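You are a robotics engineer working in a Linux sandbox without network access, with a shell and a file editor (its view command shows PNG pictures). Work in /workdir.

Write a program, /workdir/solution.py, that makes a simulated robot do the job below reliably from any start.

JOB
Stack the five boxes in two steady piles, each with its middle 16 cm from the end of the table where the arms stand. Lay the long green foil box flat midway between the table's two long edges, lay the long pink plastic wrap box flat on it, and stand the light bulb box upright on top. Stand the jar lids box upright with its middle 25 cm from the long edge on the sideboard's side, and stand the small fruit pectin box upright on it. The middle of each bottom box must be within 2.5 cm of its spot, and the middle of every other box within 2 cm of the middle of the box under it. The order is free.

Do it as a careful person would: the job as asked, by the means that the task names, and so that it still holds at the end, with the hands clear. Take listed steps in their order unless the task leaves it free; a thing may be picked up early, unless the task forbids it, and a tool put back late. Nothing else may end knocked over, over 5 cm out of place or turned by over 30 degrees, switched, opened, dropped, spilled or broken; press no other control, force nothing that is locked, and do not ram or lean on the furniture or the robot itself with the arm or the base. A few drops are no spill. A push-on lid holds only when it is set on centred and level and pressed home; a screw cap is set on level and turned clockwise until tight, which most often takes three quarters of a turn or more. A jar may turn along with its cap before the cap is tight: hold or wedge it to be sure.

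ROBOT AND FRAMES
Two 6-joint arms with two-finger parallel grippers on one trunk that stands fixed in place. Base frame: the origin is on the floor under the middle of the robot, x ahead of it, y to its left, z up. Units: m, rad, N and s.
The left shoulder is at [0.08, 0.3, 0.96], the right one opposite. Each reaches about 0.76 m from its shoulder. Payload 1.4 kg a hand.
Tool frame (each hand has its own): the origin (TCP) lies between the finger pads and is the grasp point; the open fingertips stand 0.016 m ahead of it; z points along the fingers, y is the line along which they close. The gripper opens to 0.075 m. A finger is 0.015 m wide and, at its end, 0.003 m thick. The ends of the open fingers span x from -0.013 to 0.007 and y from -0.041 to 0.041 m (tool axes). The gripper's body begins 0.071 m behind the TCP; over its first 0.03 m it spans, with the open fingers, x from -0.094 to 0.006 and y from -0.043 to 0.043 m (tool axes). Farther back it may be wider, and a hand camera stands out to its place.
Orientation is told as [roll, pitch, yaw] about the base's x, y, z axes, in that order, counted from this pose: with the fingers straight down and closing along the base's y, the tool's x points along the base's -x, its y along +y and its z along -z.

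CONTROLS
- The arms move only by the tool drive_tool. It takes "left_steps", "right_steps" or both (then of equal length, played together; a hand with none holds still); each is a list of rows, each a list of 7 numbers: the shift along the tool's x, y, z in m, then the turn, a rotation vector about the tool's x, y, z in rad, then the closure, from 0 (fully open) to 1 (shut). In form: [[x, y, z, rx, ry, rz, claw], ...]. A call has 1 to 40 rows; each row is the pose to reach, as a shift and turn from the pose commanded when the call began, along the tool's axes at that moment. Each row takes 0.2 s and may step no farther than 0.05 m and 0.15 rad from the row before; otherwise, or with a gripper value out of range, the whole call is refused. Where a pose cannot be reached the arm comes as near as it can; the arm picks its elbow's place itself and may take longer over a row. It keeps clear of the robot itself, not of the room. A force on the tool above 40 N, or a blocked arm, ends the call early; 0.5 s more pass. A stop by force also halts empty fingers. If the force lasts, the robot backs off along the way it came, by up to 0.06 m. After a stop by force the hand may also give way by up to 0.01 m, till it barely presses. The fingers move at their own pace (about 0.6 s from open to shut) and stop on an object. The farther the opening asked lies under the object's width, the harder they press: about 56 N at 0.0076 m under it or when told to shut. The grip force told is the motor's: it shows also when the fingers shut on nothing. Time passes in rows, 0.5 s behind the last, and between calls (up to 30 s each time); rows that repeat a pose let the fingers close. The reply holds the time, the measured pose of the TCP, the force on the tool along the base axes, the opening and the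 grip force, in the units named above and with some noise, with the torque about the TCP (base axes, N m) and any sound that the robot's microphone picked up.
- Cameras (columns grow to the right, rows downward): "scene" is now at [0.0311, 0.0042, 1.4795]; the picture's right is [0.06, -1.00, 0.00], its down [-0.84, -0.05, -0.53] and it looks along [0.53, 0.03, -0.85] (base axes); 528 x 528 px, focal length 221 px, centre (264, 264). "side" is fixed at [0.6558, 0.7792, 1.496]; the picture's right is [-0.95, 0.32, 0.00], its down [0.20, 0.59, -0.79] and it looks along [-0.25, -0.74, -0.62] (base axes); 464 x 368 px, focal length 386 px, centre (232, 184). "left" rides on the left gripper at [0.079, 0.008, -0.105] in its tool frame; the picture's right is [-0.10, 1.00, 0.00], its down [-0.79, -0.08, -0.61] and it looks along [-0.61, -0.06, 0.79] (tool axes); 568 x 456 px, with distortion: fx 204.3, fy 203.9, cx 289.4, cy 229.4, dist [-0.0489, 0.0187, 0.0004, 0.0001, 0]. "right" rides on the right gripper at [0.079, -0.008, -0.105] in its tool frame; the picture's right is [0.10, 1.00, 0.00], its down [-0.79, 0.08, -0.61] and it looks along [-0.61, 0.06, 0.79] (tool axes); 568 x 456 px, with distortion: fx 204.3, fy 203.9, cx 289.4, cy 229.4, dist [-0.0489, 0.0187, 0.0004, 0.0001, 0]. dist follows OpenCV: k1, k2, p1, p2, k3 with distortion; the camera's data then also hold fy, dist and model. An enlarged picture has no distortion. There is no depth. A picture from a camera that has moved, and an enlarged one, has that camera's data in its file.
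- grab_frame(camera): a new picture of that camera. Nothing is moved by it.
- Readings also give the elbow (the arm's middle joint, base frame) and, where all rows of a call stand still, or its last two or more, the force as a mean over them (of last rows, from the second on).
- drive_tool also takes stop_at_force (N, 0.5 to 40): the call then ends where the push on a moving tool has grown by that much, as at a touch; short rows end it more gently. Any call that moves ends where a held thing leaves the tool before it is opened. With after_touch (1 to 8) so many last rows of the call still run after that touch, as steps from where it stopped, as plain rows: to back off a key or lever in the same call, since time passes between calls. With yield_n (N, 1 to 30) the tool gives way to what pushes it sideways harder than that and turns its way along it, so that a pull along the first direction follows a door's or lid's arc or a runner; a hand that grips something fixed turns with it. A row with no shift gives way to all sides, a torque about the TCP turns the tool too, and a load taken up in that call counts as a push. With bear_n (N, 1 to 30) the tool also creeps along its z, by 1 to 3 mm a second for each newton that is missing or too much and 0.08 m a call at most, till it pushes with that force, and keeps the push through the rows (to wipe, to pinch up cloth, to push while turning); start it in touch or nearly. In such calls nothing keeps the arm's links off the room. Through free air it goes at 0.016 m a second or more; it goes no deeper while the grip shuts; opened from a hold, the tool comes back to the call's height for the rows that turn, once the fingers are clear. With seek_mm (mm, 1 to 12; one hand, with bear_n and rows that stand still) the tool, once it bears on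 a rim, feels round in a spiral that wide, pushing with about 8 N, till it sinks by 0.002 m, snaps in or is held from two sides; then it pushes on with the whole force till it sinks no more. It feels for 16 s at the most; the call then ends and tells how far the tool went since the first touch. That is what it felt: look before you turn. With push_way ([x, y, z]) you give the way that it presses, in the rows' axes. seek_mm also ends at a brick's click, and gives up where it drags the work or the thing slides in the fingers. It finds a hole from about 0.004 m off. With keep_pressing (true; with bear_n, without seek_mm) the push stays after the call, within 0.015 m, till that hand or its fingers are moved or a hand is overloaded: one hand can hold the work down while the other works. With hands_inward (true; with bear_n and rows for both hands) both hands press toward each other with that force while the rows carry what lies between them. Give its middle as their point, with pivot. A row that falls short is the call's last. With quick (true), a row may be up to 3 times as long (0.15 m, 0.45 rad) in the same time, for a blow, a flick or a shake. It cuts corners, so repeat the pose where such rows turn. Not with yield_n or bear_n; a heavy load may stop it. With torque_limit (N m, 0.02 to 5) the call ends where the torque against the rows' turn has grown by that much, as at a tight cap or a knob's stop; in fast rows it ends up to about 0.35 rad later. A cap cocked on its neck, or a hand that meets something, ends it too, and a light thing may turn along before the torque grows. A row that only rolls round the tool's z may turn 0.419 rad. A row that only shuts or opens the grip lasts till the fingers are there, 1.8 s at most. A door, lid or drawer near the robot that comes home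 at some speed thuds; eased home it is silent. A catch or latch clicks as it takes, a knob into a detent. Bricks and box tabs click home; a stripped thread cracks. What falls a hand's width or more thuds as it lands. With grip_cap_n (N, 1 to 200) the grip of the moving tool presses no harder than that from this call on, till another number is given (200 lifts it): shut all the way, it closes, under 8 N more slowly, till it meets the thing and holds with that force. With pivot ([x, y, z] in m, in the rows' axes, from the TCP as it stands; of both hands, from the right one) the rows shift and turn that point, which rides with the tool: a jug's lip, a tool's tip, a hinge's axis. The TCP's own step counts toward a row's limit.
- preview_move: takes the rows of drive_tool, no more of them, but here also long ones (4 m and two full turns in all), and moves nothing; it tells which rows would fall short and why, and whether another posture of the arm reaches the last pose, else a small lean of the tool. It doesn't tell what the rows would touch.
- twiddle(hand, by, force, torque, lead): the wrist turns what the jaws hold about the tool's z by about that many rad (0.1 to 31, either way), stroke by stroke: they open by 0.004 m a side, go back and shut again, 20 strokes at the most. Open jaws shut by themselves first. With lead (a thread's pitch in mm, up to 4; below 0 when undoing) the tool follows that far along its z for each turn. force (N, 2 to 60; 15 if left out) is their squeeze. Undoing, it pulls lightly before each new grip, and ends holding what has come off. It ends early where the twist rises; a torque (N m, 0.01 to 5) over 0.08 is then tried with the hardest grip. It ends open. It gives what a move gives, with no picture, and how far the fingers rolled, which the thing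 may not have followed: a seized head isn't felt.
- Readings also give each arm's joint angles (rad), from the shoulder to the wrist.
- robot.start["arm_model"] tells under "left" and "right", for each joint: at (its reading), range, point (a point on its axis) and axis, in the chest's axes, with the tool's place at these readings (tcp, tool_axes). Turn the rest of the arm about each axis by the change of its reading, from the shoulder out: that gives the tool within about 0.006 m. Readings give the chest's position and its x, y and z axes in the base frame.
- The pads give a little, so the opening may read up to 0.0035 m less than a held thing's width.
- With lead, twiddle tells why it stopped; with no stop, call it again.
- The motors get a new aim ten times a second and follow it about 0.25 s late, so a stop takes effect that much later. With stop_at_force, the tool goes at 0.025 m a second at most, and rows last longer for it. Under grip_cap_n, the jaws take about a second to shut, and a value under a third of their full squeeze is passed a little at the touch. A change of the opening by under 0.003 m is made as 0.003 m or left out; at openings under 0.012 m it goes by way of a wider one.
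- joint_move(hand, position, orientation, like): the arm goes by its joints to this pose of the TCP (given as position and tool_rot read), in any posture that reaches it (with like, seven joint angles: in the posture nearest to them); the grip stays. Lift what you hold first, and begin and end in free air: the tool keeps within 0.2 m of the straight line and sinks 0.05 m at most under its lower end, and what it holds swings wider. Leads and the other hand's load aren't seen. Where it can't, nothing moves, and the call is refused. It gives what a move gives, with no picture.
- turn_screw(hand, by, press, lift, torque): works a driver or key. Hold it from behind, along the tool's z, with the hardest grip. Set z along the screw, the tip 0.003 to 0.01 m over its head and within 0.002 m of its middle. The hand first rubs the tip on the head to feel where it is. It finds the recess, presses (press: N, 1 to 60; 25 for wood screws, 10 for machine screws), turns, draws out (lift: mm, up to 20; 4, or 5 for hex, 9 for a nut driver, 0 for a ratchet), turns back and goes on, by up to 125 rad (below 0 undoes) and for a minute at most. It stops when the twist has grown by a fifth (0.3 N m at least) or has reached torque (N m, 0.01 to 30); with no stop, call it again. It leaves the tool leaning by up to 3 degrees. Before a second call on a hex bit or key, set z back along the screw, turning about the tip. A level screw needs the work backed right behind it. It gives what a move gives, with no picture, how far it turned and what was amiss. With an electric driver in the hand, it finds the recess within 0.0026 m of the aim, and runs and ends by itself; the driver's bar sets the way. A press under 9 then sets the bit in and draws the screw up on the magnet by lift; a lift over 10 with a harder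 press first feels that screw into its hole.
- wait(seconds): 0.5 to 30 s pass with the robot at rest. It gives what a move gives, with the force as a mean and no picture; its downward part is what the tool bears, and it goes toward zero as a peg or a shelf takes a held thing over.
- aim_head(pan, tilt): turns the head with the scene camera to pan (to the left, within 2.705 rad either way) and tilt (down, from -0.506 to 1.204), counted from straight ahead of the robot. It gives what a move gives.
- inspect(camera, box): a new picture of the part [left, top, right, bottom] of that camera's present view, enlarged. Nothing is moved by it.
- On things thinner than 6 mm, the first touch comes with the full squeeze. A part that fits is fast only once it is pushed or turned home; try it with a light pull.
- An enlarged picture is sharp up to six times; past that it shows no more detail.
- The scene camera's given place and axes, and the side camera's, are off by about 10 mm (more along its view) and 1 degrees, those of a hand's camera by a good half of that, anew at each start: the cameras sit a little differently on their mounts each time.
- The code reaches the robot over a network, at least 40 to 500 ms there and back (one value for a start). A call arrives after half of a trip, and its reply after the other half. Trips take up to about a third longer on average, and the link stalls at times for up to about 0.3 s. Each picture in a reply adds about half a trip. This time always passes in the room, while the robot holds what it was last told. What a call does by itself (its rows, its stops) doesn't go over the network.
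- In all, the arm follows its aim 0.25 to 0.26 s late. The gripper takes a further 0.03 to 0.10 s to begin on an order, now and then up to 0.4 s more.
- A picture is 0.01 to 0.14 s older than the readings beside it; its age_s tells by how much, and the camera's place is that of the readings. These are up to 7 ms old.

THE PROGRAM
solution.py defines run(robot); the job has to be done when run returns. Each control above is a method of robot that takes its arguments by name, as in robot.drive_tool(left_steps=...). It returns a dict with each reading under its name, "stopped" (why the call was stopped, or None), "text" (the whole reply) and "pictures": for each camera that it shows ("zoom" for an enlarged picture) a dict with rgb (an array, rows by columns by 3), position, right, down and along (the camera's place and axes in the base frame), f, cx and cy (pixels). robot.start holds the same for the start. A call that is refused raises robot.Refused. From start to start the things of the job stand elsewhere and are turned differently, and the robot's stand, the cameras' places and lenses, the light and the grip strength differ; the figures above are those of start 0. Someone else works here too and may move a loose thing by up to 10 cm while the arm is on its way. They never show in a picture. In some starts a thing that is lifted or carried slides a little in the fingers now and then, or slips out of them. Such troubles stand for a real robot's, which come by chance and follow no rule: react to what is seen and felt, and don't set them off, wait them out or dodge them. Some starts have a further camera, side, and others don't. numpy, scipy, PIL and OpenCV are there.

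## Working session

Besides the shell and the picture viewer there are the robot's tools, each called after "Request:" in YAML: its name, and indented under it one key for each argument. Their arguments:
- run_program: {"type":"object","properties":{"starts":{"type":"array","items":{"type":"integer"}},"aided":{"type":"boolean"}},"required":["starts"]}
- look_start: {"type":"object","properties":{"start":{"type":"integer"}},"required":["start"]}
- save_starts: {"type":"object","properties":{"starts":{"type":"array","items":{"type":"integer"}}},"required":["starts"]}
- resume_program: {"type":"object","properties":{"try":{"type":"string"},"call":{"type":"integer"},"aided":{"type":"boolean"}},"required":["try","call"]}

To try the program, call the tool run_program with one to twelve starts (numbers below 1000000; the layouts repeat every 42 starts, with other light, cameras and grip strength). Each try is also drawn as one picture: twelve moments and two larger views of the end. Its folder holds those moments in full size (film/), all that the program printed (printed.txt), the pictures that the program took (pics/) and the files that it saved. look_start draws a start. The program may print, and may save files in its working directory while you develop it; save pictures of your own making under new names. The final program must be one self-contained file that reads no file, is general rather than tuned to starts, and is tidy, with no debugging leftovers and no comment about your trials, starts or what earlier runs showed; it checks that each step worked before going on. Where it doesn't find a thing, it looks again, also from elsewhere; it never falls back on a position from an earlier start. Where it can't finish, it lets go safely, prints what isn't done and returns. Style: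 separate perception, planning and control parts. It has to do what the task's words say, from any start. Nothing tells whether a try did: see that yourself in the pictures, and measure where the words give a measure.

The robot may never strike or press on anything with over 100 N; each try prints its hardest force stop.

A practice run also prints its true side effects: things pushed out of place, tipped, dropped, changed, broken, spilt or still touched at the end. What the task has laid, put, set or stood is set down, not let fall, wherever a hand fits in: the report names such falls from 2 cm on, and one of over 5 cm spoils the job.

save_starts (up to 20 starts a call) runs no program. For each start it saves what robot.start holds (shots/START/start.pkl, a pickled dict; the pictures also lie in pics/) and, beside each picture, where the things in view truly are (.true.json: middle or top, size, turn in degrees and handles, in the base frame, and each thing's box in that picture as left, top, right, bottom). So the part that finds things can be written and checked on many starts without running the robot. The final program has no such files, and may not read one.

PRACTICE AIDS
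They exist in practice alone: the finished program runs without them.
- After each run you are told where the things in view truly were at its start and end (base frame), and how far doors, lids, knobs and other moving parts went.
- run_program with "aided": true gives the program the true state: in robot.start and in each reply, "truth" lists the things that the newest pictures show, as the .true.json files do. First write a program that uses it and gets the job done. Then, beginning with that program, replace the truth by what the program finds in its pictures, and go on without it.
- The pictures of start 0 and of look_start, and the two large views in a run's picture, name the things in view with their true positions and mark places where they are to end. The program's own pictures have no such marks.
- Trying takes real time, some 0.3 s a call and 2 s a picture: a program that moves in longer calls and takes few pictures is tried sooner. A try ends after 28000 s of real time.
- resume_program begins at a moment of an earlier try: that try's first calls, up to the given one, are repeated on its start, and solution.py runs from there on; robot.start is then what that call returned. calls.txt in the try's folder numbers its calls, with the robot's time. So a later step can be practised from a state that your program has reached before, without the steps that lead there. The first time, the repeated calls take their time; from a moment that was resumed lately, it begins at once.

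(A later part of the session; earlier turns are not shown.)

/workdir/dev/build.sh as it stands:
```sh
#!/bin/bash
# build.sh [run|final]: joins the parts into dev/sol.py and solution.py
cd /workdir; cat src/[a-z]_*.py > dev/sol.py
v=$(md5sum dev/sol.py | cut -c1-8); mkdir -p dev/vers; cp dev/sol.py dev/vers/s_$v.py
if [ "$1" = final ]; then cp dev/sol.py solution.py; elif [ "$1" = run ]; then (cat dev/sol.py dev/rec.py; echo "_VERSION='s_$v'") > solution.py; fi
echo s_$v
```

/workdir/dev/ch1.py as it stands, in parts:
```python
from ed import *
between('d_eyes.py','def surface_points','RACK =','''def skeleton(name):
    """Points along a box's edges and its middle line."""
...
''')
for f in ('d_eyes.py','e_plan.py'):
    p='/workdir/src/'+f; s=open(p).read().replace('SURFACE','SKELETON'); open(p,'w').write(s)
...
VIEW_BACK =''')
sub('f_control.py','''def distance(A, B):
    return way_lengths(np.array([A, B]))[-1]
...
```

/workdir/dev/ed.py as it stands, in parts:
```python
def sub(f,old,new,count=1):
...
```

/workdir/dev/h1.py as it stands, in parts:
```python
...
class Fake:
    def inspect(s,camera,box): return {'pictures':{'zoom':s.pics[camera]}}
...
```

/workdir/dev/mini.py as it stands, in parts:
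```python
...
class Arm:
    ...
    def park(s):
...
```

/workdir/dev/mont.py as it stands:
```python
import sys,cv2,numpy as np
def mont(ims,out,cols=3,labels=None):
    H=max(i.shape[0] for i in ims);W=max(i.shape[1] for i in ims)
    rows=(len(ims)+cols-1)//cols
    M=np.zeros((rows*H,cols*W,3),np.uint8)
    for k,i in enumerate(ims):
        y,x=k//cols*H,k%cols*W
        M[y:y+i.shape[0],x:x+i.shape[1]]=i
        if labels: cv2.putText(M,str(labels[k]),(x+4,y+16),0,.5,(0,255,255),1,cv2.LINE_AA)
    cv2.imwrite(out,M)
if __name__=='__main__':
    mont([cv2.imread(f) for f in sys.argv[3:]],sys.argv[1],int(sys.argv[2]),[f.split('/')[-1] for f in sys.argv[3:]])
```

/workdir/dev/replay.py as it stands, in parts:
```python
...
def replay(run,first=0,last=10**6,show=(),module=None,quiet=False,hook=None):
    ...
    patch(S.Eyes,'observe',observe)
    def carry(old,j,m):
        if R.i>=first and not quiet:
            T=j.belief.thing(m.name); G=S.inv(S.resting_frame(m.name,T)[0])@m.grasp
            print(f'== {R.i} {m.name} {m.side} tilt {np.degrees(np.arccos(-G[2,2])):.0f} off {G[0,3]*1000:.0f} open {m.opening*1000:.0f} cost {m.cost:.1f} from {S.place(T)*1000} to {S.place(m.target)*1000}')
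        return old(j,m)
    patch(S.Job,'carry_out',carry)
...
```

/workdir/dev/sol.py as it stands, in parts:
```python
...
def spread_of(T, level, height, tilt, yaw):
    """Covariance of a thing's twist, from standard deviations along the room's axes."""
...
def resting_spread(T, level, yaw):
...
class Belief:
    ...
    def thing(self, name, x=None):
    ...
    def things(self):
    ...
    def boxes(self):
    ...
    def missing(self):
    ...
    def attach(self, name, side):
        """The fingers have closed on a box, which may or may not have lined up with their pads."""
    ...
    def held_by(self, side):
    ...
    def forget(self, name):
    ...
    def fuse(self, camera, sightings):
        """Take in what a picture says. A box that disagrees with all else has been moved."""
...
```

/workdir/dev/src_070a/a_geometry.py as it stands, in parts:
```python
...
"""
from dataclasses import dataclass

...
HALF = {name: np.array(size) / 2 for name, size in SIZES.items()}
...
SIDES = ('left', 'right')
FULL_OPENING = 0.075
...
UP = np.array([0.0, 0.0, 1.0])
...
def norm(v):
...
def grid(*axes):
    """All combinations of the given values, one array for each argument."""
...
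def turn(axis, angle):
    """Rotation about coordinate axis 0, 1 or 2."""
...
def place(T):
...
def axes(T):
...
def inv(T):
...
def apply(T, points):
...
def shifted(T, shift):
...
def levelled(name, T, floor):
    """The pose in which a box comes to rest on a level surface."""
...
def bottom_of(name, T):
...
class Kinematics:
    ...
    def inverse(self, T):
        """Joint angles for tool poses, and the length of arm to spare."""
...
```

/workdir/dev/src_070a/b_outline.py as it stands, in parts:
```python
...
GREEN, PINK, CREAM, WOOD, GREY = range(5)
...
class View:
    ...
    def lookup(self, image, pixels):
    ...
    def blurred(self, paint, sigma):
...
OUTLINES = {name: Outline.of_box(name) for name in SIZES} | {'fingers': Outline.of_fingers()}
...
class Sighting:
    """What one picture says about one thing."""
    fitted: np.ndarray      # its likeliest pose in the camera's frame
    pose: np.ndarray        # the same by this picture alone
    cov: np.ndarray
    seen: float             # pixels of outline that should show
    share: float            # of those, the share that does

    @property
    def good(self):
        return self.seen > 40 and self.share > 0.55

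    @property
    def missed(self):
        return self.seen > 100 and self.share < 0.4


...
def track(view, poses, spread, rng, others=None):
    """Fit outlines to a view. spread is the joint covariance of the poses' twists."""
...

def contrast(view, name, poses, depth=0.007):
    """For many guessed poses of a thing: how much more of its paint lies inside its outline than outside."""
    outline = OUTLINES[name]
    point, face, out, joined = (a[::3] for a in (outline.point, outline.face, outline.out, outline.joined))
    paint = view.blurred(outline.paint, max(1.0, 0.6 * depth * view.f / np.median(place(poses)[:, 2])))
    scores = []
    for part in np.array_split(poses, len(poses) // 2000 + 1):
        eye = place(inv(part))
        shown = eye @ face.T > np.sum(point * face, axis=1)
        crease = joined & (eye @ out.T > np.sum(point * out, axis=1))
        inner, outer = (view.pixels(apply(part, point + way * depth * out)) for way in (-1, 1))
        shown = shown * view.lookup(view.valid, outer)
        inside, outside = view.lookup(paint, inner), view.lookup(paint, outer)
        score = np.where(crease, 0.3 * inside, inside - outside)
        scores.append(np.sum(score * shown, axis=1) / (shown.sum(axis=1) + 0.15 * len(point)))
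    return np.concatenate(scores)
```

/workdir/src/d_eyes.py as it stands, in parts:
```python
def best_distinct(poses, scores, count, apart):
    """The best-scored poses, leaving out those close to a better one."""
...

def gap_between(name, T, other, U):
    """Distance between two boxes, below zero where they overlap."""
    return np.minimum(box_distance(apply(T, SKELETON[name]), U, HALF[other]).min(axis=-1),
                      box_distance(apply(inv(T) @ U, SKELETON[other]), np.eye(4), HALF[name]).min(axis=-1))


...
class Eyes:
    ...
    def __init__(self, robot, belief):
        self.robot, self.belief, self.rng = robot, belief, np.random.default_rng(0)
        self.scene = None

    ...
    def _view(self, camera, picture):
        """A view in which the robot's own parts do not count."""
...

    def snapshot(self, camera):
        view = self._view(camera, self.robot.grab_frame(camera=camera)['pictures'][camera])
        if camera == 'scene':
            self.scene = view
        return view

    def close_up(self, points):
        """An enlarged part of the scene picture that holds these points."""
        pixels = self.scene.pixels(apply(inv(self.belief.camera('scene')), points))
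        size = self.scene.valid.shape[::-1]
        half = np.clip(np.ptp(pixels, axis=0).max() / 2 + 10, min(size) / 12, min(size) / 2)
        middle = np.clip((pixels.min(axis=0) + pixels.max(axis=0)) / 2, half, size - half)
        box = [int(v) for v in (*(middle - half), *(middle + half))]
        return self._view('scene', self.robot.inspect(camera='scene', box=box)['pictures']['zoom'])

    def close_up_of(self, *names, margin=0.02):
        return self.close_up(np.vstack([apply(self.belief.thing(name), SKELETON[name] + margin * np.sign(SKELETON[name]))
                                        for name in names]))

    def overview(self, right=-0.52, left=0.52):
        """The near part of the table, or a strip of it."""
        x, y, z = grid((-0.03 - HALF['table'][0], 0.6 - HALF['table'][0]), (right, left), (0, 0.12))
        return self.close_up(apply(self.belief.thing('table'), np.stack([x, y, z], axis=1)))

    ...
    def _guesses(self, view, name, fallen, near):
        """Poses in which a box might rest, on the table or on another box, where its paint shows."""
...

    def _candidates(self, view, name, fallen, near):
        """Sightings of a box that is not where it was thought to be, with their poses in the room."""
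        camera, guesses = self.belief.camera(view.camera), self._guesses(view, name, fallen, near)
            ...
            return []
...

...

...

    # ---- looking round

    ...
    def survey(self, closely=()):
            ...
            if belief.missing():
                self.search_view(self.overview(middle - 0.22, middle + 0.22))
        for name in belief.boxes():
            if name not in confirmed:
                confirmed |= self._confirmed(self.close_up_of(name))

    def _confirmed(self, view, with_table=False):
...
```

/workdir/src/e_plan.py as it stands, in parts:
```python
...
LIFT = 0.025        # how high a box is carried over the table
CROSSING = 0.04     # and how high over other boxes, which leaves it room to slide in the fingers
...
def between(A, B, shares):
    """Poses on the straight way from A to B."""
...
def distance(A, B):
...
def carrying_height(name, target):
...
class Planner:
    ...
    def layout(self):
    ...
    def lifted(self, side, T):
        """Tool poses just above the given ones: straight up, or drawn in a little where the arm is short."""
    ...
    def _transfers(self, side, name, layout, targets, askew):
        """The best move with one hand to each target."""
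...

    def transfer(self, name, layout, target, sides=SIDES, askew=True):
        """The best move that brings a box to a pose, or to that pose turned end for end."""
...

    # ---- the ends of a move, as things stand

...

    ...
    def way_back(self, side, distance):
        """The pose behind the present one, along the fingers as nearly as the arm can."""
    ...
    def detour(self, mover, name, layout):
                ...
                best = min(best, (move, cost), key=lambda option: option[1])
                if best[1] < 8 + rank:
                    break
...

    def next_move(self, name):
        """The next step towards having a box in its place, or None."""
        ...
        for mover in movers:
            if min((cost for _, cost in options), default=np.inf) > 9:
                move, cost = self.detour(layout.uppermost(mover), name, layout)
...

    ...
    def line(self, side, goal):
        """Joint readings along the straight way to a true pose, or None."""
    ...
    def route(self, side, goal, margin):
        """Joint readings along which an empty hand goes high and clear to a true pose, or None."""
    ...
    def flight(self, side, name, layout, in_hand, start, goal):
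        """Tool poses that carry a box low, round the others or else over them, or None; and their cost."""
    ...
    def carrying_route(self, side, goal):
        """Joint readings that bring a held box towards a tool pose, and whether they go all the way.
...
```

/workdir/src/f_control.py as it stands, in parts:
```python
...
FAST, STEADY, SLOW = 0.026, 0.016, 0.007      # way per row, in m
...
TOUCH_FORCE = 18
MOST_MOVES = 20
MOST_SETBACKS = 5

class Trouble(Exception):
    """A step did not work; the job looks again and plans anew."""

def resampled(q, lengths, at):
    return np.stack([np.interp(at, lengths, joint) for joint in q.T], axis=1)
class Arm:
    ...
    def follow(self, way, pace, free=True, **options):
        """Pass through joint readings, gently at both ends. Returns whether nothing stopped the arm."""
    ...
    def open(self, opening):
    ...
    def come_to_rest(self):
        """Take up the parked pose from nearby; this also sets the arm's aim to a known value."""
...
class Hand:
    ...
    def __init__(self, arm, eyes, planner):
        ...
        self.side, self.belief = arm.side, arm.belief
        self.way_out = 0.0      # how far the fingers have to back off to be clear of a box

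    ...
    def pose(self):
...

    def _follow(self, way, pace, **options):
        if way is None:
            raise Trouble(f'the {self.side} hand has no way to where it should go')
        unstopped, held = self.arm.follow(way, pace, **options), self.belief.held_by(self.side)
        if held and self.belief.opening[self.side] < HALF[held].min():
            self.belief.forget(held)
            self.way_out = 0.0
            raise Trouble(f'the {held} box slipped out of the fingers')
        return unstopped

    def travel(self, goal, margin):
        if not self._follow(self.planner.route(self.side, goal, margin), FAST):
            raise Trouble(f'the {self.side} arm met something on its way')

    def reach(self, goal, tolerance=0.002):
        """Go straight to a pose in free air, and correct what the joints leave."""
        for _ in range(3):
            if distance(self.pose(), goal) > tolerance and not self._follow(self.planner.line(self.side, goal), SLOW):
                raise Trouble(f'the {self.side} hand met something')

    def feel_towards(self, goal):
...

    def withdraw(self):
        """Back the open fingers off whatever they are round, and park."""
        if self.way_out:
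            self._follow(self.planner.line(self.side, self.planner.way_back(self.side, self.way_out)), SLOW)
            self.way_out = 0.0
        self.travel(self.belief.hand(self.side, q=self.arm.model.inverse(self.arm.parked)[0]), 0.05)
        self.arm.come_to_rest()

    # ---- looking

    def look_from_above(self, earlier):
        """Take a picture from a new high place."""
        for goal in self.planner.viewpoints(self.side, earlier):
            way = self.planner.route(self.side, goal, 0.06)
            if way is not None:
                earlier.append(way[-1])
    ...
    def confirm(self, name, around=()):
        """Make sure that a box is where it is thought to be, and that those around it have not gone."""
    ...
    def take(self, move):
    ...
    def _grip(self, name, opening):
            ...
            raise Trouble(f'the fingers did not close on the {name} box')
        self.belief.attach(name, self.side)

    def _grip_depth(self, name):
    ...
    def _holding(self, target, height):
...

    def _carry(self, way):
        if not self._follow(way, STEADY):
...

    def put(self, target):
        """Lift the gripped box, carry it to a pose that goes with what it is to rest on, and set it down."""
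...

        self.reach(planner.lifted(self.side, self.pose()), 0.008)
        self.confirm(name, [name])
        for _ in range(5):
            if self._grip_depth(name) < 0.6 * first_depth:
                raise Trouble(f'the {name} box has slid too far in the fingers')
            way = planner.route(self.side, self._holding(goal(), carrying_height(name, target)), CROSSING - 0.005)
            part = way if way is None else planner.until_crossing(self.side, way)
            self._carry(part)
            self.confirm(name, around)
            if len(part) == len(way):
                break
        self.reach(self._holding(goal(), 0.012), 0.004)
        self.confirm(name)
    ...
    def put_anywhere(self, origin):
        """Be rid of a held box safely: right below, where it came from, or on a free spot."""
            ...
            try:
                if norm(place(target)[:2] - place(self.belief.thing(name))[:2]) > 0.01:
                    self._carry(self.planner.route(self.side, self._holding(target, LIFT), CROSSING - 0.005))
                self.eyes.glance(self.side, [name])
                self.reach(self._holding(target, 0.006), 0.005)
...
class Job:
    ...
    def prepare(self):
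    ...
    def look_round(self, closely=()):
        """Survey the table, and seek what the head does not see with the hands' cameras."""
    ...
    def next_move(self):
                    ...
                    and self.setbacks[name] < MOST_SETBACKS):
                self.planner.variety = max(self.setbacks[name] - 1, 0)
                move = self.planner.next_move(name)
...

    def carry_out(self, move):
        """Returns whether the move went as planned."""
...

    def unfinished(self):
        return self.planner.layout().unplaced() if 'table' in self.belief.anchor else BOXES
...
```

```bash
cd /workdir/dev; cat > ch2.py <<'E'
from ed import *
between('e_plan.py','    def transfer(','    # ---- the ends of a move','''    def _with_flight(self, move, layout):
        start = self.lifted(move.side, layout.boxes[move.name] @ move.grasp)
        goal = shifted(move.target @ move.grasp, carrying_height(move.name, move.target) * UP)
        return replace(move, cost=move.cost + self.flight(move.side, move.name, layout, inv(move.grasp), start, goal)[1])

    def transfer(self, name, layout, target, askew=True):
        """The best move that brings a box to a pose, or to that pose turned end for end; or None."""
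        targets = [target, pose(turn(2, np.pi) @ axes(target), place(target))]
        best, least = None, np.inf
        for crooked in (False, True) if askew else (False,):
            moves = [move for side in SIDES for move in self._transfers(side, name, layout, targets, crooked)]
            for move in sorted(moves, key=lambda move: move.cost):
                if move.cost < least - 0.5:
                    move = self._with_flight(move, layout)
                    if move.cost < least:
                        best, least = move, move.cost
            if least < 7:
                break
        return best

''')
sub('a_geometry.py','import dataclass','import dataclass, replace')
sub('e_plan.py','if best[1] < 8 + rank','if best[1] < 9 + rank')
sub('e_plan.py','default=np.inf) > 9','default=np.inf) > 10')

# ---- perception
between('b_outline.py','def contrast(',None,'''def contrast(view, name, poses, depth=0.007):
    """For many guessed poses of a thing: how much more of its paint lies inside its outline than outside."""
    outline = OUTLINES[name]
    point, face, out, joined = (a[::3] for a in (outline.point, outline.face, outline.out, outline.joined))
    sigma = max(1.0, 0.6 * depth * view.f / np.median(place(poses)[:, 2]))
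    paint = view.blurred(outline.paint, sigma)
    own = paint - sum(view.blurred(other, sigma) for other in (GREEN, PINK) if other != outline.paint)
    scores = []
    for part in np.array_split(poses, len(poses) // 2000 + 1):
        eye = place(inv(part))
        shown = eye @ face.T > np.sum(point * face, axis=1)
        crease = joined & (eye @ out.T > np.sum(point * out, axis=1))
        inner, outer = (view.pixels(apply(part, point + way * depth * out)) for way in (-1, 1))
        shown = shown * view.lookup(view.valid, outer)
        inside, outside = view.lookup(own, inner), view.lookup(paint, outer)
        score = np.where(crease, 0.3 * inside, inside - outside)
        scores.append(np.sum(score * shown, axis=1) / (shown.sum(axis=1) + 0.15 * len(point)))
    return np.concatenate(scores)
''')
between('d_eyes.py','    def snapshot(','    def overview(','''    def snapshot(self, camera):
        self.whole[camera] = self._view(camera, self.robot.grab_frame(camera=camera)['pictures'][camera])
        return self.whole[camera]

    def close_up(self, points, camera='scene'):
        """An enlarged part of a camera's picture that holds these points."""
        pixels = self.whole[camera].pixels(apply(inv(self.belief.camera(camera)), points))
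        size = self.whole[camera].valid.shape[::-1]
        half = np.clip(np.ptp(pixels, axis=0).max() / 2 + 10, min(size) / 12, min(size) / 2)
        middle = np.clip((pixels.min(axis=0) + pixels.max(axis=0)) / 2, half, size - half)
        box = [int(v) for v in (*(middle - half), *(middle + half))]
        return self._view(camera, self.robot.inspect(camera=camera, box=box)['pictures']['zoom'])

    def close_up_of(self, *names, margin=0.02):
        return self.close_up(np.vstack([corners(name, self.belief.thing(name), margin) for name in names]))

''')
sub('d_eyes.py','self.scene = None','self.whole = {}     # each camera\'s latest whole picture')
sub('d_eyes.py','def gap_between','''def corners(name, T, margin):
    return apply(T, np.stack(grid(*[(-h, h) for h in HALF[name] + margin]), axis=1))


def gap_between''')
between('d_eyes.py','    def _candidates(','    # ---- looking round','''    def _fit(self, view, name, T):
        """The sighting of a box that may rest at about this pose, and its pose by that sighting."""
        camera, spread = self.belief.camera(view.camera), spread_of(T, 0.007, 0.003, 0.02, 0.08)
        others = {other: inv(camera) @ U for other, U in self.belief.things().items()}
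        sighting = track(view, {name: inv(camera) @ T}, spread, self.rng, others)[name]
        return sighting, levelled(name, camera @ sighting.fitted, bottom_of(name, T))

    def _candidates(self, view, name, fallen, near):
        guesses = self._guesses(view, name, fallen, near)
        if not len(guesses):
            return []
        scores = contrast(view, name, inv(self.belief.camera(view.camera)) @ guesses)
        fits = [self._fit(view, name, T) for T in best_distinct(guesses, scores, 8, 0.02)]
        return [(sighting.share, name, T) for sighting, T in fits if sighting.good and sighting.seen > 100]

    def find(self, view, names, fallen=False, near=None):
        """Search a view for these boxes, trying the best fits first in a close-up. Returns those found."""
        belief, found, tried = self.belief, set(), []
        candidates = [c for name in names for c in self._candidates(view, name, fallen, near)]
        for _, name, T in sorted(candidates, key=lambda candidate: -candidate[0]):
            taken = [(n, belief.thing(n)) for n in belief.boxes() if n in found or n not in names]
            if (name in found or any(gap_between(name, T, n, U) < -0.008 for n, U in taken)
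                    or any(n == name and distance(T, U) < 0.008 for n, U in tried)):
                continue
            tried.append((name, T))
            sighting, T = self._fit(self.close_up(corners(name, T, 0.02), view.camera), name, T)
            if sighting.sure:
                belief.put(name, T, resting_spread(T, 0.02, 0.15))
                belief.fuse(view.camera, {name: sighting})
                found.add(name)
        return found

    def search_view(self, view):
        """Search a view for all boxes whose places are not known, standing or fallen."""
        for fallen in (False, True, False):
            self.find(view, self.belief.missing(), fallen)

''')
sub('b_outline.py','''    @property
    def missed''','''    @property
    def sure(self):
        return self.seen > 150 and self.share > 0.66

    @property
    def missed''')
sub('d_eyes.py','''                self.search_view(self.overview(middle - 0.22, middle + 0.22))
        for name in belief.boxes():
            if name not in confirmed:
                confirmed |= self._confirmed(self.close_up_of(name))
''','''                self.search_view(self.overview(middle - 0.22, middle + 0.22))
''')

# ---- control
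sub('f_control.py','''MOST_MOVES = 20
MOST_SETBACKS = 5''','''MOST_MOVES = 36
MOST_SETBACKS = 6''')
sub('f_control.py','''def resampled(''','''class Slip(Trouble):
    """A box has slid in the fingers, or out of them; the same move may well work next time."""


def resampled(''')
between('f_control.py','    def _follow(self, way, pace, **options):\n        if way is None','    def travel','''    def _follow(self, way, pace, **options):
        if way is None:
            raise Trouble(f'the {self.side} hand has no way to where it should go')
        unstopped = self.arm.follow(way, pace, **options)
        self._check_hold()
        return unstopped

    def _check_hold(self):
        held = self.belief.held_by(self.side)
        if held and self.belief.opening[self.side] < self.grip_width - 0.008:
            self.belief.forget(held)
            self.arm.open(min(self.grip_width + 0.012, FULL_OPENING))
            self.way_out = 0.07
            raise Slip(f'the {held} box slipped out of the fingers')

''')
sub('f_control.py','''        self.way_out = 0.0      # how far''','''        self.grip_width = 0.0
        self.way_out = 0.0      # how far''')
between('f_control.py','    def withdraw','    # ---- looking','''    def withdraw(self):
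        """Back the open fingers off whatever they are round, and park."""
        if self.way_out:
            way = self.planner.line(self.side, self.planner.way_back(self.side, self.way_out))
            self.way_out = 0.0
            if way is not None:
                self._follow(way, SLOW)
        for margin in (0.05, 0.035, 0.02):
            parked = self.belief.hand(self.side, q=self.arm.model.inverse(self.arm.parked)[0])
            way = self.planner.route(self.side, parked, margin)
            if way is not None and self._follow(way, FAST):
                return self.arm.come_to_rest()
        raise Trouble(f'the {self.side} arm cannot get back to its place')

''')
sub('f_control.py','''        self.belief.attach(name, self.side)''','''        self.belief.attach(name, self.side)
        self.grip_width = self.belief.opening[self.side]''')
between('f_control.py','    def _carry(','    def put(','''    def _carry_towards(self, tool):
        """Returns whether the hand is there; it stops for a look before a climb."""
        way, whole = self.planner.carrying_route(self.side, tool)
        if not self._follow(way, STEADY):
            raise Trouble(f'the {self.side} arm met something on its way')
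        return whole

''')
between('f_control.py','        self.reach(planner.lifted(self.side, self.pose()), 0.008)','        self.reach(self._holding(goal(), 0.012), 0.004)','''        self.reach(planner.lifted(self.side, self.pose()), 0.008)
        self.confirm(name, [name])
        for _ in range(5):
            if self._grip_depth(name) < 0.6 * first_depth:
                raise Slip(f'the {name} box has slid too far in the fingers')
            there = self._carry_towards(self._holding(goal(), carrying_height(name, target)))
            self.confirm(name, around)
            if there:
                break
        else:
            raise Trouble(f'the {name} box does not get to its place')
''')
sub('f_control.py','''                if norm(place(target)[:2] - place(self.belief.thing(name))[:2]) > 0.01:
                    self._carry(self.planner.route(self.side, self._holding(target, LIFT), CROSSING - 0.005))
''','''                for _ in range(3):
                    if norm(place(target)[:2] - place(self.belief.thing(name))[:2]) > 0.015:
                        self._carry_towards(self._holding(target, carrying_height(name, target)))
''')
sub('f_control.py','self.planner.variety = max(self.setbacks[name] - 1, 0)','self.planner.variety = np.clip(self.setbacks[name] - 1, 0, 3)')
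between('f_control.py','    def carry_out(','    def unfinished','''    def carry_out(self, name, move):
        """Make one move towards placing the named box, and leave the hand empty and parked."""
        hand, origin = self.hands[move.side], self.belief.thing(move.name)
        try:
            hand.take(move)
            hand.put(move.target)
        except Trouble as trouble:
            print(f'Planning anew: {trouble}.')
            self.setbacks[name] += not isinstance(trouble, Slip)
            if self.belief.held_by(move.side):
                hand.put_anywhere(origin)
        hand.withdraw()

    def work(self):
        self.prepare()
        self.look_round()
        for _ in range(MOST_MOVES):
            name, move = self.next_move()
            if move is None:
                return
            self.carry_out(name, move)
            self.look_round(closely=[move.name])

''')
E
python3 ch2.py; cd ..; dev/build.sh; cd dev
sed -i 's/def carry(self,m,co=co): moves.append(m.name\[0\]+m.side\[0\].upper()+f.{m.cost:.0f}.); return co(self,m)/def carry(self,n,m,co=co): moves.append(m.name[0]+m.side[0].upper()+f"{m.cost:.0f}"); return co(self,n,m)/' mock.py
sed -i 's/    def carry(old,j,m):/    def carry(old,j,*a):\n        m=a[-1]/; s/        return old(j,m)/        return old(j,*a)/' replay.py
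export OMP_NUM_THREADS=1 OPENBLAS_NUM_THREADS=1; (timeout 550 python3 mock.py $(seq 0 20) > /tmp/m1.txt 2>&1 &); timeout 550 python3 mock.py $(seq 21 41) > /tmp/m2.txt 2>&1; sleep 5; cat /tmp/m1.txt /tmp/m2.txt | grep -v "^[0-9]* Both" | cut -c1-170
```

```text
s_7115693d
    fR2 wL1 pR0 lR1 pR1 bL3 sim 331s calls 122 cpu 9s {} h [30, 90, 25, 130, 140]
    fL1 wL1 lR2 pR1 bL2 sim 280s calls 103 cpu 8s {} h [27, 89, 46, 129, 139]
    wL1 fL3 wL1 lR2 pR1 bL2 sim 323s calls 121 cpu 9s {} h [33, 90, 26, 129, 140]
    wL0 fR5 wL1 lR1 pR1 bL2 sim 332s calls 124 cpu 9s {'UNREACH': -0.5} h [30, 90, 26, 130, 140]
    wL2 fL3 wL1 lR2 pR2 bL2 sim 326s calls 122 cpu 8s {'UNREACH': -1.3} h [34, 90, 36, 130, 139]
    fR2 wL1 lR4 pR1 bL3 sim 281s calls 103 cpu 8s {'UNREACH': -2.6} h [30, 89, 30, 129, 139]
    wL0 fL1 wL1 lR1 pR1 bL2 sim 317s calls 120 cpu 9s {} h [28, 89, 27, 129, 140]
    wL0 fL3 wL1 lR2 pR2 bL2 sim 331s calls 124 cpu 9s {} h [33, 90, 25, 129, 139]
    wL1 fR2 wL1 lR1 pR1 bL2 sim 325s calls 121 cpu 9s {} h [29, 89, 26, 129, 140]
    wL1 fL0 wL1 lR4 pR1 bL12 bL2 sim 361s calls 138 cpu 20s {'UNREACH': -3.0, 'left-bulbs': -0.4} h [27, 89, 50, 129, 140]
    wL0 fL1 wL1 lR1 pR1 bL2 sim 325s calls 123 cpu 9s {} h [29, 90, 26, 130, 140]
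    fL1 wL1 lR2 pR1 bL2 sim 285s calls 105 cpu 9s {} h [31, 90, 135, 130, 140]
    fL0 wL1 lR1 pR1 bL2 sim 277s calls 103 cpu 8s {} h [28, 90, 25, 129, 140]
    wL2 fL0 wL1 lR1 pR1 bL2 sim 314s calls 120 cpu 9s {} h [27, 89, 25, 129, 139]
    fL2 wL1 lR1 pR1 bL2 sim 280s calls 105 cpu 7s {} h [29, 90, 26, 130, 140]
    wL0 fL0 wL1 lR1 pR1 bL2 sim 311s calls 118 cpu 9s {} h [26, 89, 40, 130, 140]
    wL0 fL1 wL1 lR1 pR1 bL2 sim 314s calls 119 cpu 10s {} h [28, 89, 26, 130, 140]
    wL1 fL2 wL1 lR1 pR1 bL3 bL2 sim 363s calls 138 cpu 11s {} h [29, 89, 27, 130, 140]
    wL0 fL0 wL1 lR1 pR1 bL2 sim 315s calls 119 cpu 9s {} h [26, 90, 26, 130, 139]
    wL0 fL0 wL1 lR1 pR1 bL2 sim 316s calls 121 cpu 9s {} h [26, 89, 26, 129, 139]
    wL1 fL2 wL1 lR1 pR1 bL2 sim 318s calls 120 cpu 9s {} h [30, 89, 25, 130, 140]
    wL0 fR4 wL1 lR4 pR1 bL13 bL2 sim 370s calls 140 cpu 26s {'UNREACH': -4.5, 'left-bulbs': 2.0} h [32, 89, 42, 130, 139]
    wL1 fL1 wL1 lR2 pR1 bL9 bL2 sim 366s calls 139 cpu 16s {'left-bulbs': 1.9} h [28, 89, 135, 130, 140]
    fL1 wL1 lR0 pR1 bL2 sim 273s calls 102 cpu 7s {} h [27, 89, 25, 130, 140]
    wL0 fR3 wL1 lR3 pR1 bL14 bL2 sim 360s calls 137 cpu 27s {} h [32, 89, 26, 129, 140]
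    fR2 wL4 lR1 pR1 bL3 sim 285s calls 104 cpu 8s {} h [30, 90, 26, 129, 139]
    wL1 fR2 wL1 lR1 pR1 bL12 bL2 sim 359s calls 136 cpu 26s {'UNREACH': -1.5} h [32, 89, 27, 129, 139]
    wL1 fL0 wL1 lR1 pR1 bL2 sim 324s calls 121 cpu 10s {'UNREACH': -2.6} h [27, 90, 26, 129, 140]
    fL0 wL1 lR1 pR1 bL2 sim 272s calls 101 cpu 8s {} h [27, 89, 25, 130, 139]
    wL0 fR4 wL1 lR2 pR1 bL2 sim 322s calls 122 cpu 10s {'UNREACH': -2.4} h [33, 90, 26, 130, 139]
    wL1 fL0 wL1 pR0 lR4 pR1 bL9 bL2 sim 393s calls 153 cpu 17s {'left-bulbs': 1.9} h [27, 89, 50, 130, 140]
    wL0 fL0 wL1 lR1 pR1 bL2 sim 317s calls 120 cpu 11s {} h [27, 89, 134, 130, 140]
    wL0 fL0 wL1 lR1 pR1 bL3 sim 321s calls 123 cpu 9s {} h [26, 89, 26, 129, 139]
    wL0 fR0 wL1 lR0 pR1 bL2 sim 312s calls 120 cpu 9s {'UNREACH': -1.4} h [27, 90, 25, 129, 140]
    wL0 fR3 wL1 lR1 pR1 bL7 bL2 sim 359s calls 137 cpu 13s {'UNREACH': -1.2, 'left-bulbs': 1.7} h [34, 89, 25, 130, 140]
    fR1 wL1 lR0 pR1 bL2 sim 275s calls 102 cpu 8s {} h [29, 90, 25, 130, 139]
    fL0 wL1 lR1 pR1 bL2 sim 285s calls 106 cpu 8s {} h [27, 89, 26, 129, 140]
    fL1 wL1 lR1 pR1 bL2 sim 276s calls 102 cpu 8s {} h [28, 90, 26, 130, 139]
    fR3 wL2 lR1 pR1 bL2 sim 289s calls 105 cpu 7s {} h [32, 89, 26, 130, 140]
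    wL0 fL3 wL1 lR1 pR1 bL2 sim 321s calls 121 cpu 9s {} h [31, 89, 25, 129, 139]
    fL1 wL1 lR2 pR1 bL3 sim 289s calls 106 cpu 8s {} h [27, 90, 31, 129, 139]
    wL1 fL1 wL1 lR1 pR1 bL6 bL2 sim 363s calls 139 cpu 11s {} h [27, 89, 25, 129, 140]
```

```bash
cd /workdir; dev/build.sh run
```

```text
s_7115693d
```

Request:
run_program:
  starts: [3,17,22,45,59,51,10,14,15,16,19,25]
  aided: true

```text
start 3: the program ran to its end; ended at 465 s after 246 calls; force stops 0; side effects: none; picture: runs/013_start3/film.png
truly, at the start (base frame, m): box of aluminum foil middle [0.615, -0.102, 0.788], turned 88.0 degrees; box of plastic wrap middle [0.516, 0.111, 0.785], turned 90.0 degrees; box of light bulbs middle [0.452, 0.333, 0.817], turned 90.0 degrees; box of jar lids middle [0.526, -0.264, 0.805], turned 90.0 degrees; box of fruit pectin middle [0.393, -0.14, 0.81], turned 180.0 degrees
truly, at the end (base frame, m): box of aluminum foil middle [0.511, 0.101, 0.785], turned 90.0 degrees; box of plastic wrap middle [0.512, 0.101, 0.835], turned 90.0 degrees; box of light bulbs middle [0.513, 0.102, 0.917], turned 0.0 degrees; box of jar lids middle [0.511, -0.129, 0.805], turned 0.0 degrees; box of fruit pectin middle [0.514, -0.129, 0.9], turned 179.0 degrees
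Both piles stand.
[dev] real 624s cpu 72s sim 464s calls 246 pics 113

start 17: the program ran to its end; ended at 594 s after 327 calls; force stops 0; side effects: none; picture: runs/013_start17/film.png
truly, at the start (base frame, m): box of aluminum foil middle [0.524, -0.078, 0.787], turned 90.0 degrees; dining table top [1.25, 0.1, 0.76], turned 90.0 degrees; box of plastic wrap middle [0.591, 0.094, 0.785], turned 90.0 degrees; box of light bulbs middle [0.557, 0.365, 0.817], turned 90.0 degrees; box of jar lids middle [0.53, -0.32, 0.805], turned 90.0 degrees; box of fruit pectin middle [0.446, -0.231, 0.81], turned 180.0 degrees
truly, at the end (base frame, m): box of aluminum foil middle [0.562, 0.099, 0.785], turned 90.0 degrees; dining table top [1.25, 0.1, 0.76], turned 90.0 degrees; box of plastic wrap middle [0.563, 0.097, 0.835], turned 89.0 degrees; box of light bulbs middle [0.561, 0.097, 0.917], turned -1.0 degrees; box of jar lids middle [0.561, -0.126, 0.805], turned -180.0 degrees; box of fruit pectin middle [0.56, -0.125, 0.9], turned -180.0 degrees
Planning anew: the bulbs box has slid too far in the fingers.
Both piles stand.
[dev] real 884s cpu 147s sim 594s calls 327 pics 157

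start 22: the program ran to its end; ended at 478 s after 217 calls; force stops 0; side effects: none; picture: runs/013_start22/film.png
truly, at the start (base frame, m): box of aluminum foil middle [0.552, 0.019, 0.787], turned 92.0 degrees; dining table top [1.25, 0.15, 0.76], turned 90.0 degrees; box of plastic wrap middle [0.633, 0.164, 0.785], turned 90.0 degrees; box of light bulbs middle [0.604, 0.501, 0.817], turned 90.0 degrees; box of jar lids middle [0.463, -0.269, 0.805], turned 90.0 degrees; box of fruit pectin middle [0.494, -0.182, 0.81], turned 180.0 degrees
truly, at the end (base frame, m): box of aluminum foil middle [0.559, 0.151, 0.785], turned 90.0 degrees; box of plastic wrap middle [0.561, 0.151, 0.835], turned 90.0 degrees; box of light bulbs middle [0.604, 0.501, 0.817], turned 90.0 degrees; box of jar lids middle [0.561, -0.079, 0.805], turned 0.0 degrees; box of fruit pectin middle [0.56, -0.077, 0.9], turned -179.0 degrees
Not in place: bulbs.
[dev] real 622s cpu 70s sim 475s calls 217 pics 97

start 45: the program ran to its end; ended at 30 s after 14 calls; force stops 0; side effects: none; picture: runs/013_start45/film.png
truly, at the start (base frame, m): box of aluminum foil middle [0.615, -0.102, 0.788], turned 88.0 degrees; box of plastic wrap middle [0.516, 0.111, 0.785], turned 90.0 degrees; box of light bulbs middle [0.452, 0.333, 0.817], turned 90.0 degrees; box of jar lids middle [0.526, -0.264, 0.805], turned 90.0 degrees; box of fruit pectin middle [0.393, -0.14, 0.81], turned 180.0 degrees
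truly, at the end (base frame, m): box of aluminum foil middle [0.615, -0.102, 0.788], turned 88.0 degrees; box of plastic wrap middle [0.516, 0.111, 0.785], turned 90.0 degrees; box of light bulbs middle [0.452, 0.333, 0.817], turned 90.0 degrees; box of jar lids middle [0.526, -0.264, 0.805], turned 90.0 degrees; box of fruit pectin middle [0.393, -0.14, 0.81], turned 180.0 degrees
Giving up: the table was not found.
Not in place: foil, wrap, lids, pectin, bulbs.
[dev] real 78s cpu 13s sim 30s calls 14 pics 8

start 59: the program ran to its end; ended at 34 s after 14 calls; force stops 0; side effects: none; picture: runs/013_start59/film.png
truly, at the start (base frame, m): box of aluminum foil middle [0.524, -0.078, 0.787], turned 90.0 degrees; box of plastic wrap middle [0.591, 0.094, 0.785], turned 90.0 degrees; box of light bulbs middle [0.557, 0.365, 0.817], turned 90.0 degrees; box of jar lids middle [0.53, -0.32, 0.805], turned 90.0 degrees; box of fruit pectin middle [0.446, -0.231, 0.81], turned 180.0 degrees
truly, at the end (base frame, m): box of aluminum foil middle [0.524, -0.078, 0.787], turned 90.0 degrees; box of plastic wrap middle [0.591, 0.094, 0.785], turned 90.0 degrees; box of light bulbs middle [0.557, 0.365, 0.817], turned 90.0 degrees; box of jar lids middle [0.53, -0.32, 0.805], turned 90.0 degrees; box of fruit pectin middle [0.446, -0.231, 0.81], turned 180.0 degrees
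Giving up: the table was not found.
Not in place: foil, wrap, lids, pectin, bulbs.
[dev] real 76s cpu 13s sim 33s calls 14 pics 8

start 51: the program ran to its end; ended at 589 s after 345 calls; force stops 0; side effects: none; picture: runs/013_start51/film.png
truly, at the start (base frame, m): box of aluminum foil middle [0.528, 0.037, 0.785], turned 90.0 degrees; box of plastic wrap middle [0.634, 0.152, 0.785], turned 90.0 degrees; box of light bulbs middle [0.613, 0.536, 0.817], turned 90.0 degrees; box of jar lids middle [0.607, -0.254, 0.805], turned 90.0 degrees; box of fruit pectin middle [0.473, -0.191, 0.81], turned 180.0 degrees
truly, at the end (base frame, m): box of aluminum foil middle [0.56, 0.15, 0.785], turned 90.0 degrees; box of plastic wrap middle [0.562, 0.15, 0.835], turned 90.0 degrees; box of light bulbs middle [0.561, 0.148, 0.917], turned 0.0 degrees; box of jar lids middle [0.562, -0.078, 0.805], turned 0.0 degrees; box of fruit pectin middle [0.563, -0.076, 0.9], turned 180.0 degrees
Planning anew: the bulbs box has been moved.
Both piles stand.
[dev] real 907s cpu 156s sim 588s calls 345 pics 177

start 10: the program ran to its end; ended at 460 s after 257 calls; force stops 0; side effects: none; picture: runs/013_start10/film.png
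truly, at the start (base frame, m): box of aluminum foil middle [0.568, -0.005, 0.785], turned 90.0 degrees; box of plastic wrap middle [0.537, 0.117, 0.785], turned 90.0 degrees; box of light bulbs middle [0.422, 0.361, 0.817], turned 90.0 degrees; box of jar lids middle [0.479, -0.222, 0.805], turned 90.0 degrees; box of fruit pectin middle [0.38, -0.148, 0.81], turned 180.0 degrees
truly, at the end (base frame, m): box of aluminum foil middle [0.509, 0.098, 0.785], turned 90.0 degrees; box of plastic wrap middle [0.511, 0.097, 0.835], turned 90.0 degrees; box of light bulbs middle [0.511, 0.097, 0.917], turned 0.0 degrees; box of jar lids middle [0.51, -0.128, 0.805], turned 180.0 degrees; box of fruit pectin middle [0.511, -0.126, 0.9], turned -180.0 degrees
Both piles stand.
[dev] real 634s cpu 70s sim 459s calls 257 pics 116

start 14: the program ran to its end; ended at 450 s after 231 calls; force stops 0; side effects: none; picture: runs/013_start14/film.png
truly, at the start (base frame, m): box of aluminum foil middle [0.583, 0.006, 0.785], turned 90.0 degrees; box of plastic wrap middle [0.536, 0.207, 0.785], turned 90.0 degrees; box of light bulbs middle [0.467, 0.422, 0.817], turned 90.0 degrees; box of jar lids middle [0.496, -0.232, 0.805], turned 90.0 degrees; box of fruit pectin middle [0.419, -0.302, 0.81], turned 180.0 degrees
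truly, at the end (base frame, m): box of aluminum foil middle [0.514, 0.096, 0.785], turned 90.0 degrees; box of plastic wrap middle [0.515, 0.095, 0.835], turned 90.0 degrees; box of light bulbs middle [0.515, 0.094, 0.917], turned 0.0 degrees; box of jar lids middle [0.51, -0.128, 0.805], turned 0.0 degrees; box of fruit pectin middle [0.51, -0.127, 0.9], turned -180.0 degrees
Planning anew: the foil box is not where it was.
Both piles stand.
[dev] real 614s cpu 73s sim 449s calls 231 pics 107

start 15: the program ran to its end; ended at 453 s after 248 calls; force stops 0; side effects: none; picture: runs/013_start15/film.png
truly, at the start (base frame, m): box of aluminum foil middle [0.46, -0.032, 0.786], turned 91.0 degrees; dining table top [1.2, 0.1, 0.76], turned 90.0 degrees; box of plastic wrap middle [0.482, 0.164, 0.785], turned 90.0 degrees; box of light bulbs middle [0.417, 0.414, 0.817], turned 90.0 degrees; box of jar lids middle [0.532, -0.304, 0.805], turned 90.0 degrees; box of fruit pectin middle [0.449, -0.28, 0.81], turned 180.0 degrees
truly, at the end (base frame, m): box of aluminum foil middle [0.509, 0.1, 0.785], turned 90.0 degrees; box of plastic wrap middle [0.511, 0.1, 0.835], turned 90.0 degrees; box of light bulbs middle [0.511, 0.099, 0.917], turned 0.0 degrees; box of jar lids middle [0.509, -0.131, 0.805], turned 180.0 degrees; box of fruit pectin middle [0.508, -0.129, 0.9], turned -180.0 degrees
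Both piles stand.
[dev] real 627s cpu 75s sim 452s calls 248 pics 115

start 16: the program ran to its end; ended at 435 s after 264 calls; force stops 0; side effects: none; picture: runs/013_start16/film.png
truly, at the start (base frame, m): box of aluminum foil middle [0.522, -0.009, 0.785], turned 90.0 degrees; box of plastic wrap middle [0.467, 0.087, 0.785], turned 90.0 degrees; box of light bulbs middle [0.422, 0.453, 0.817], turned 90.0 degrees; box of jar lids middle [0.564, -0.283, 0.805], turned 90.0 degrees; box of fruit pectin middle [0.417, -0.288, 0.81], turned 180.0 degrees
truly, at the end (base frame, m): box of aluminum foil middle [0.51, 0.099, 0.785], turned 90.0 degrees; box of plastic wrap middle [0.511, 0.099, 0.835], turned 90.0 degrees; box of light bulbs middle [0.51, 0.099, 0.917], turned 0.0 degrees; box of jar lids middle [0.509, -0.129, 0.805], turned -180.0 degrees; box of fruit pectin middle [0.508, -0.128, 0.9], turned 179.0 degrees
Both piles stand.
[dev] real 670s cpu 86s sim 434s calls 264 pics 128

start 19: the program ran to its end; ended at 527 s after 299 calls; force stops 0; side effects: placemat was pushed out of place; picture: runs/013_start19/film.png
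truly, at the start (base frame, m): box of aluminum foil middle [0.434, -0.073, 0.786], turned 90.0 degrees; box of plastic wrap middle [0.511, 0.106, 0.785], turned 90.0 degrees; box of light bulbs middle [0.489, 0.488, 0.817], turned 90.0 degrees; box of jar lids middle [0.451, -0.286, 0.805], turned 90.0 degrees; box of fruit pectin middle [0.349, -0.3, 0.81], turned 180.0 degrees; woven placemat middle [0.768, -0.2, 0.762], its own corners [[0.983, -0.357, 0.763], [0.985, -0.056, 0.763], [0.564, -0.047, 0.764], [0.56, -0.349, 0.763]], 100% lying open; woven placemat middle [0.769, 0.4, 0.762], its own corners [[0.984, 0.242, 0.762], [0.987, 0.542, 0.762], [0.564, 0.551, 0.762], [0.561, 0.251, 0.764]], 100% lying open
truly, at the end (base frame, m): box of aluminum foil middle [0.46, 0.099, 0.786], turned 90.0 degrees; box of plastic wrap middle [0.461, 0.097, 0.836], turned 90.0 degrees; box of light bulbs middle [0.459, 0.097, 0.919], turned 0.0 degrees; box of jar lids middle [0.46, -0.129, 0.807], turned 1.0 degrees; box of fruit pectin middle [0.46, -0.127, 0.902], turned -179.0 degrees
Both piles stand.
[dev] real 862s cpu 150s sim 526s calls 299 pics 155

start 25: the program ran to its end; ended at 427 s after 256 calls; force stops 0; side effects: none; picture: runs/013_start25/film.png
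truly, at the start (base frame, m): box of aluminum foil middle [0.545, -0.105, 0.787], turned 92.0 degrees; box of plastic wrap middle [0.69, 0.13, 0.785], turned 90.0 degrees; box of light bulbs middle [0.473, 0.387, 0.817], turned 90.0 degrees; box of jar lids middle [0.484, -0.359, 0.805], turned 90.0 degrees; box of fruit pectin middle [0.442, -0.256, 0.81], turned 180.0 degrees
truly, at the end (base frame, m): box of aluminum foil middle [0.559, 0.051, 0.785], turned 90.0 degrees; box of plastic wrap middle [0.561, 0.049, 0.835], turned 90.0 degrees; box of light bulbs middle [0.562, 0.049, 0.917], turned 0.0 degrees; box of jar lids middle [0.56, -0.18, 0.805], turned 0.0 degrees; box of fruit pectin middle [0.558, -0.181, 0.9], turned -180.0 degrees
Planning anew: the lids box has slid too far in the fingers.
Both piles stand.
[dev] real 609s cpu 68s sim 427s calls 256 pics 117
```

```bash
cd /workdir; export OMP_NUM_THREADS=1 OPENBLAS_NUM_THREADS=1; (python3 dev/replay.py 013_start19 > v/r19.txt 2>&1 &); python3 dev/replay.py 013_start59; python3 dev/replay.py 013_start45; ls runs/013_start45/pics; python3 dev/mont.py v/m.png 3 $(ls runs/013_start45/pics/*.png | grep -v 000_ | head -3) $(ls runs/013_start59/pics/*.png | grep -v 000_ | head -3)
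```

```text
Giving up: the table was not found.
Not in place: foil, wrap, lids, pectin, bulbs.
Giving up: the table was not found.
Not in place: foil, wrap, lids, pectin, bulbs.
000_left.json
000_left.png
000_right.json
000_right.png
000_scene.json
000_scene.png
000_side.json
000_side.png
010_scene.json
010_scene.png
012_scene.json
012_scene.png
014_scene.json
014_scene.png
016_scene.json
016_scene.png
```

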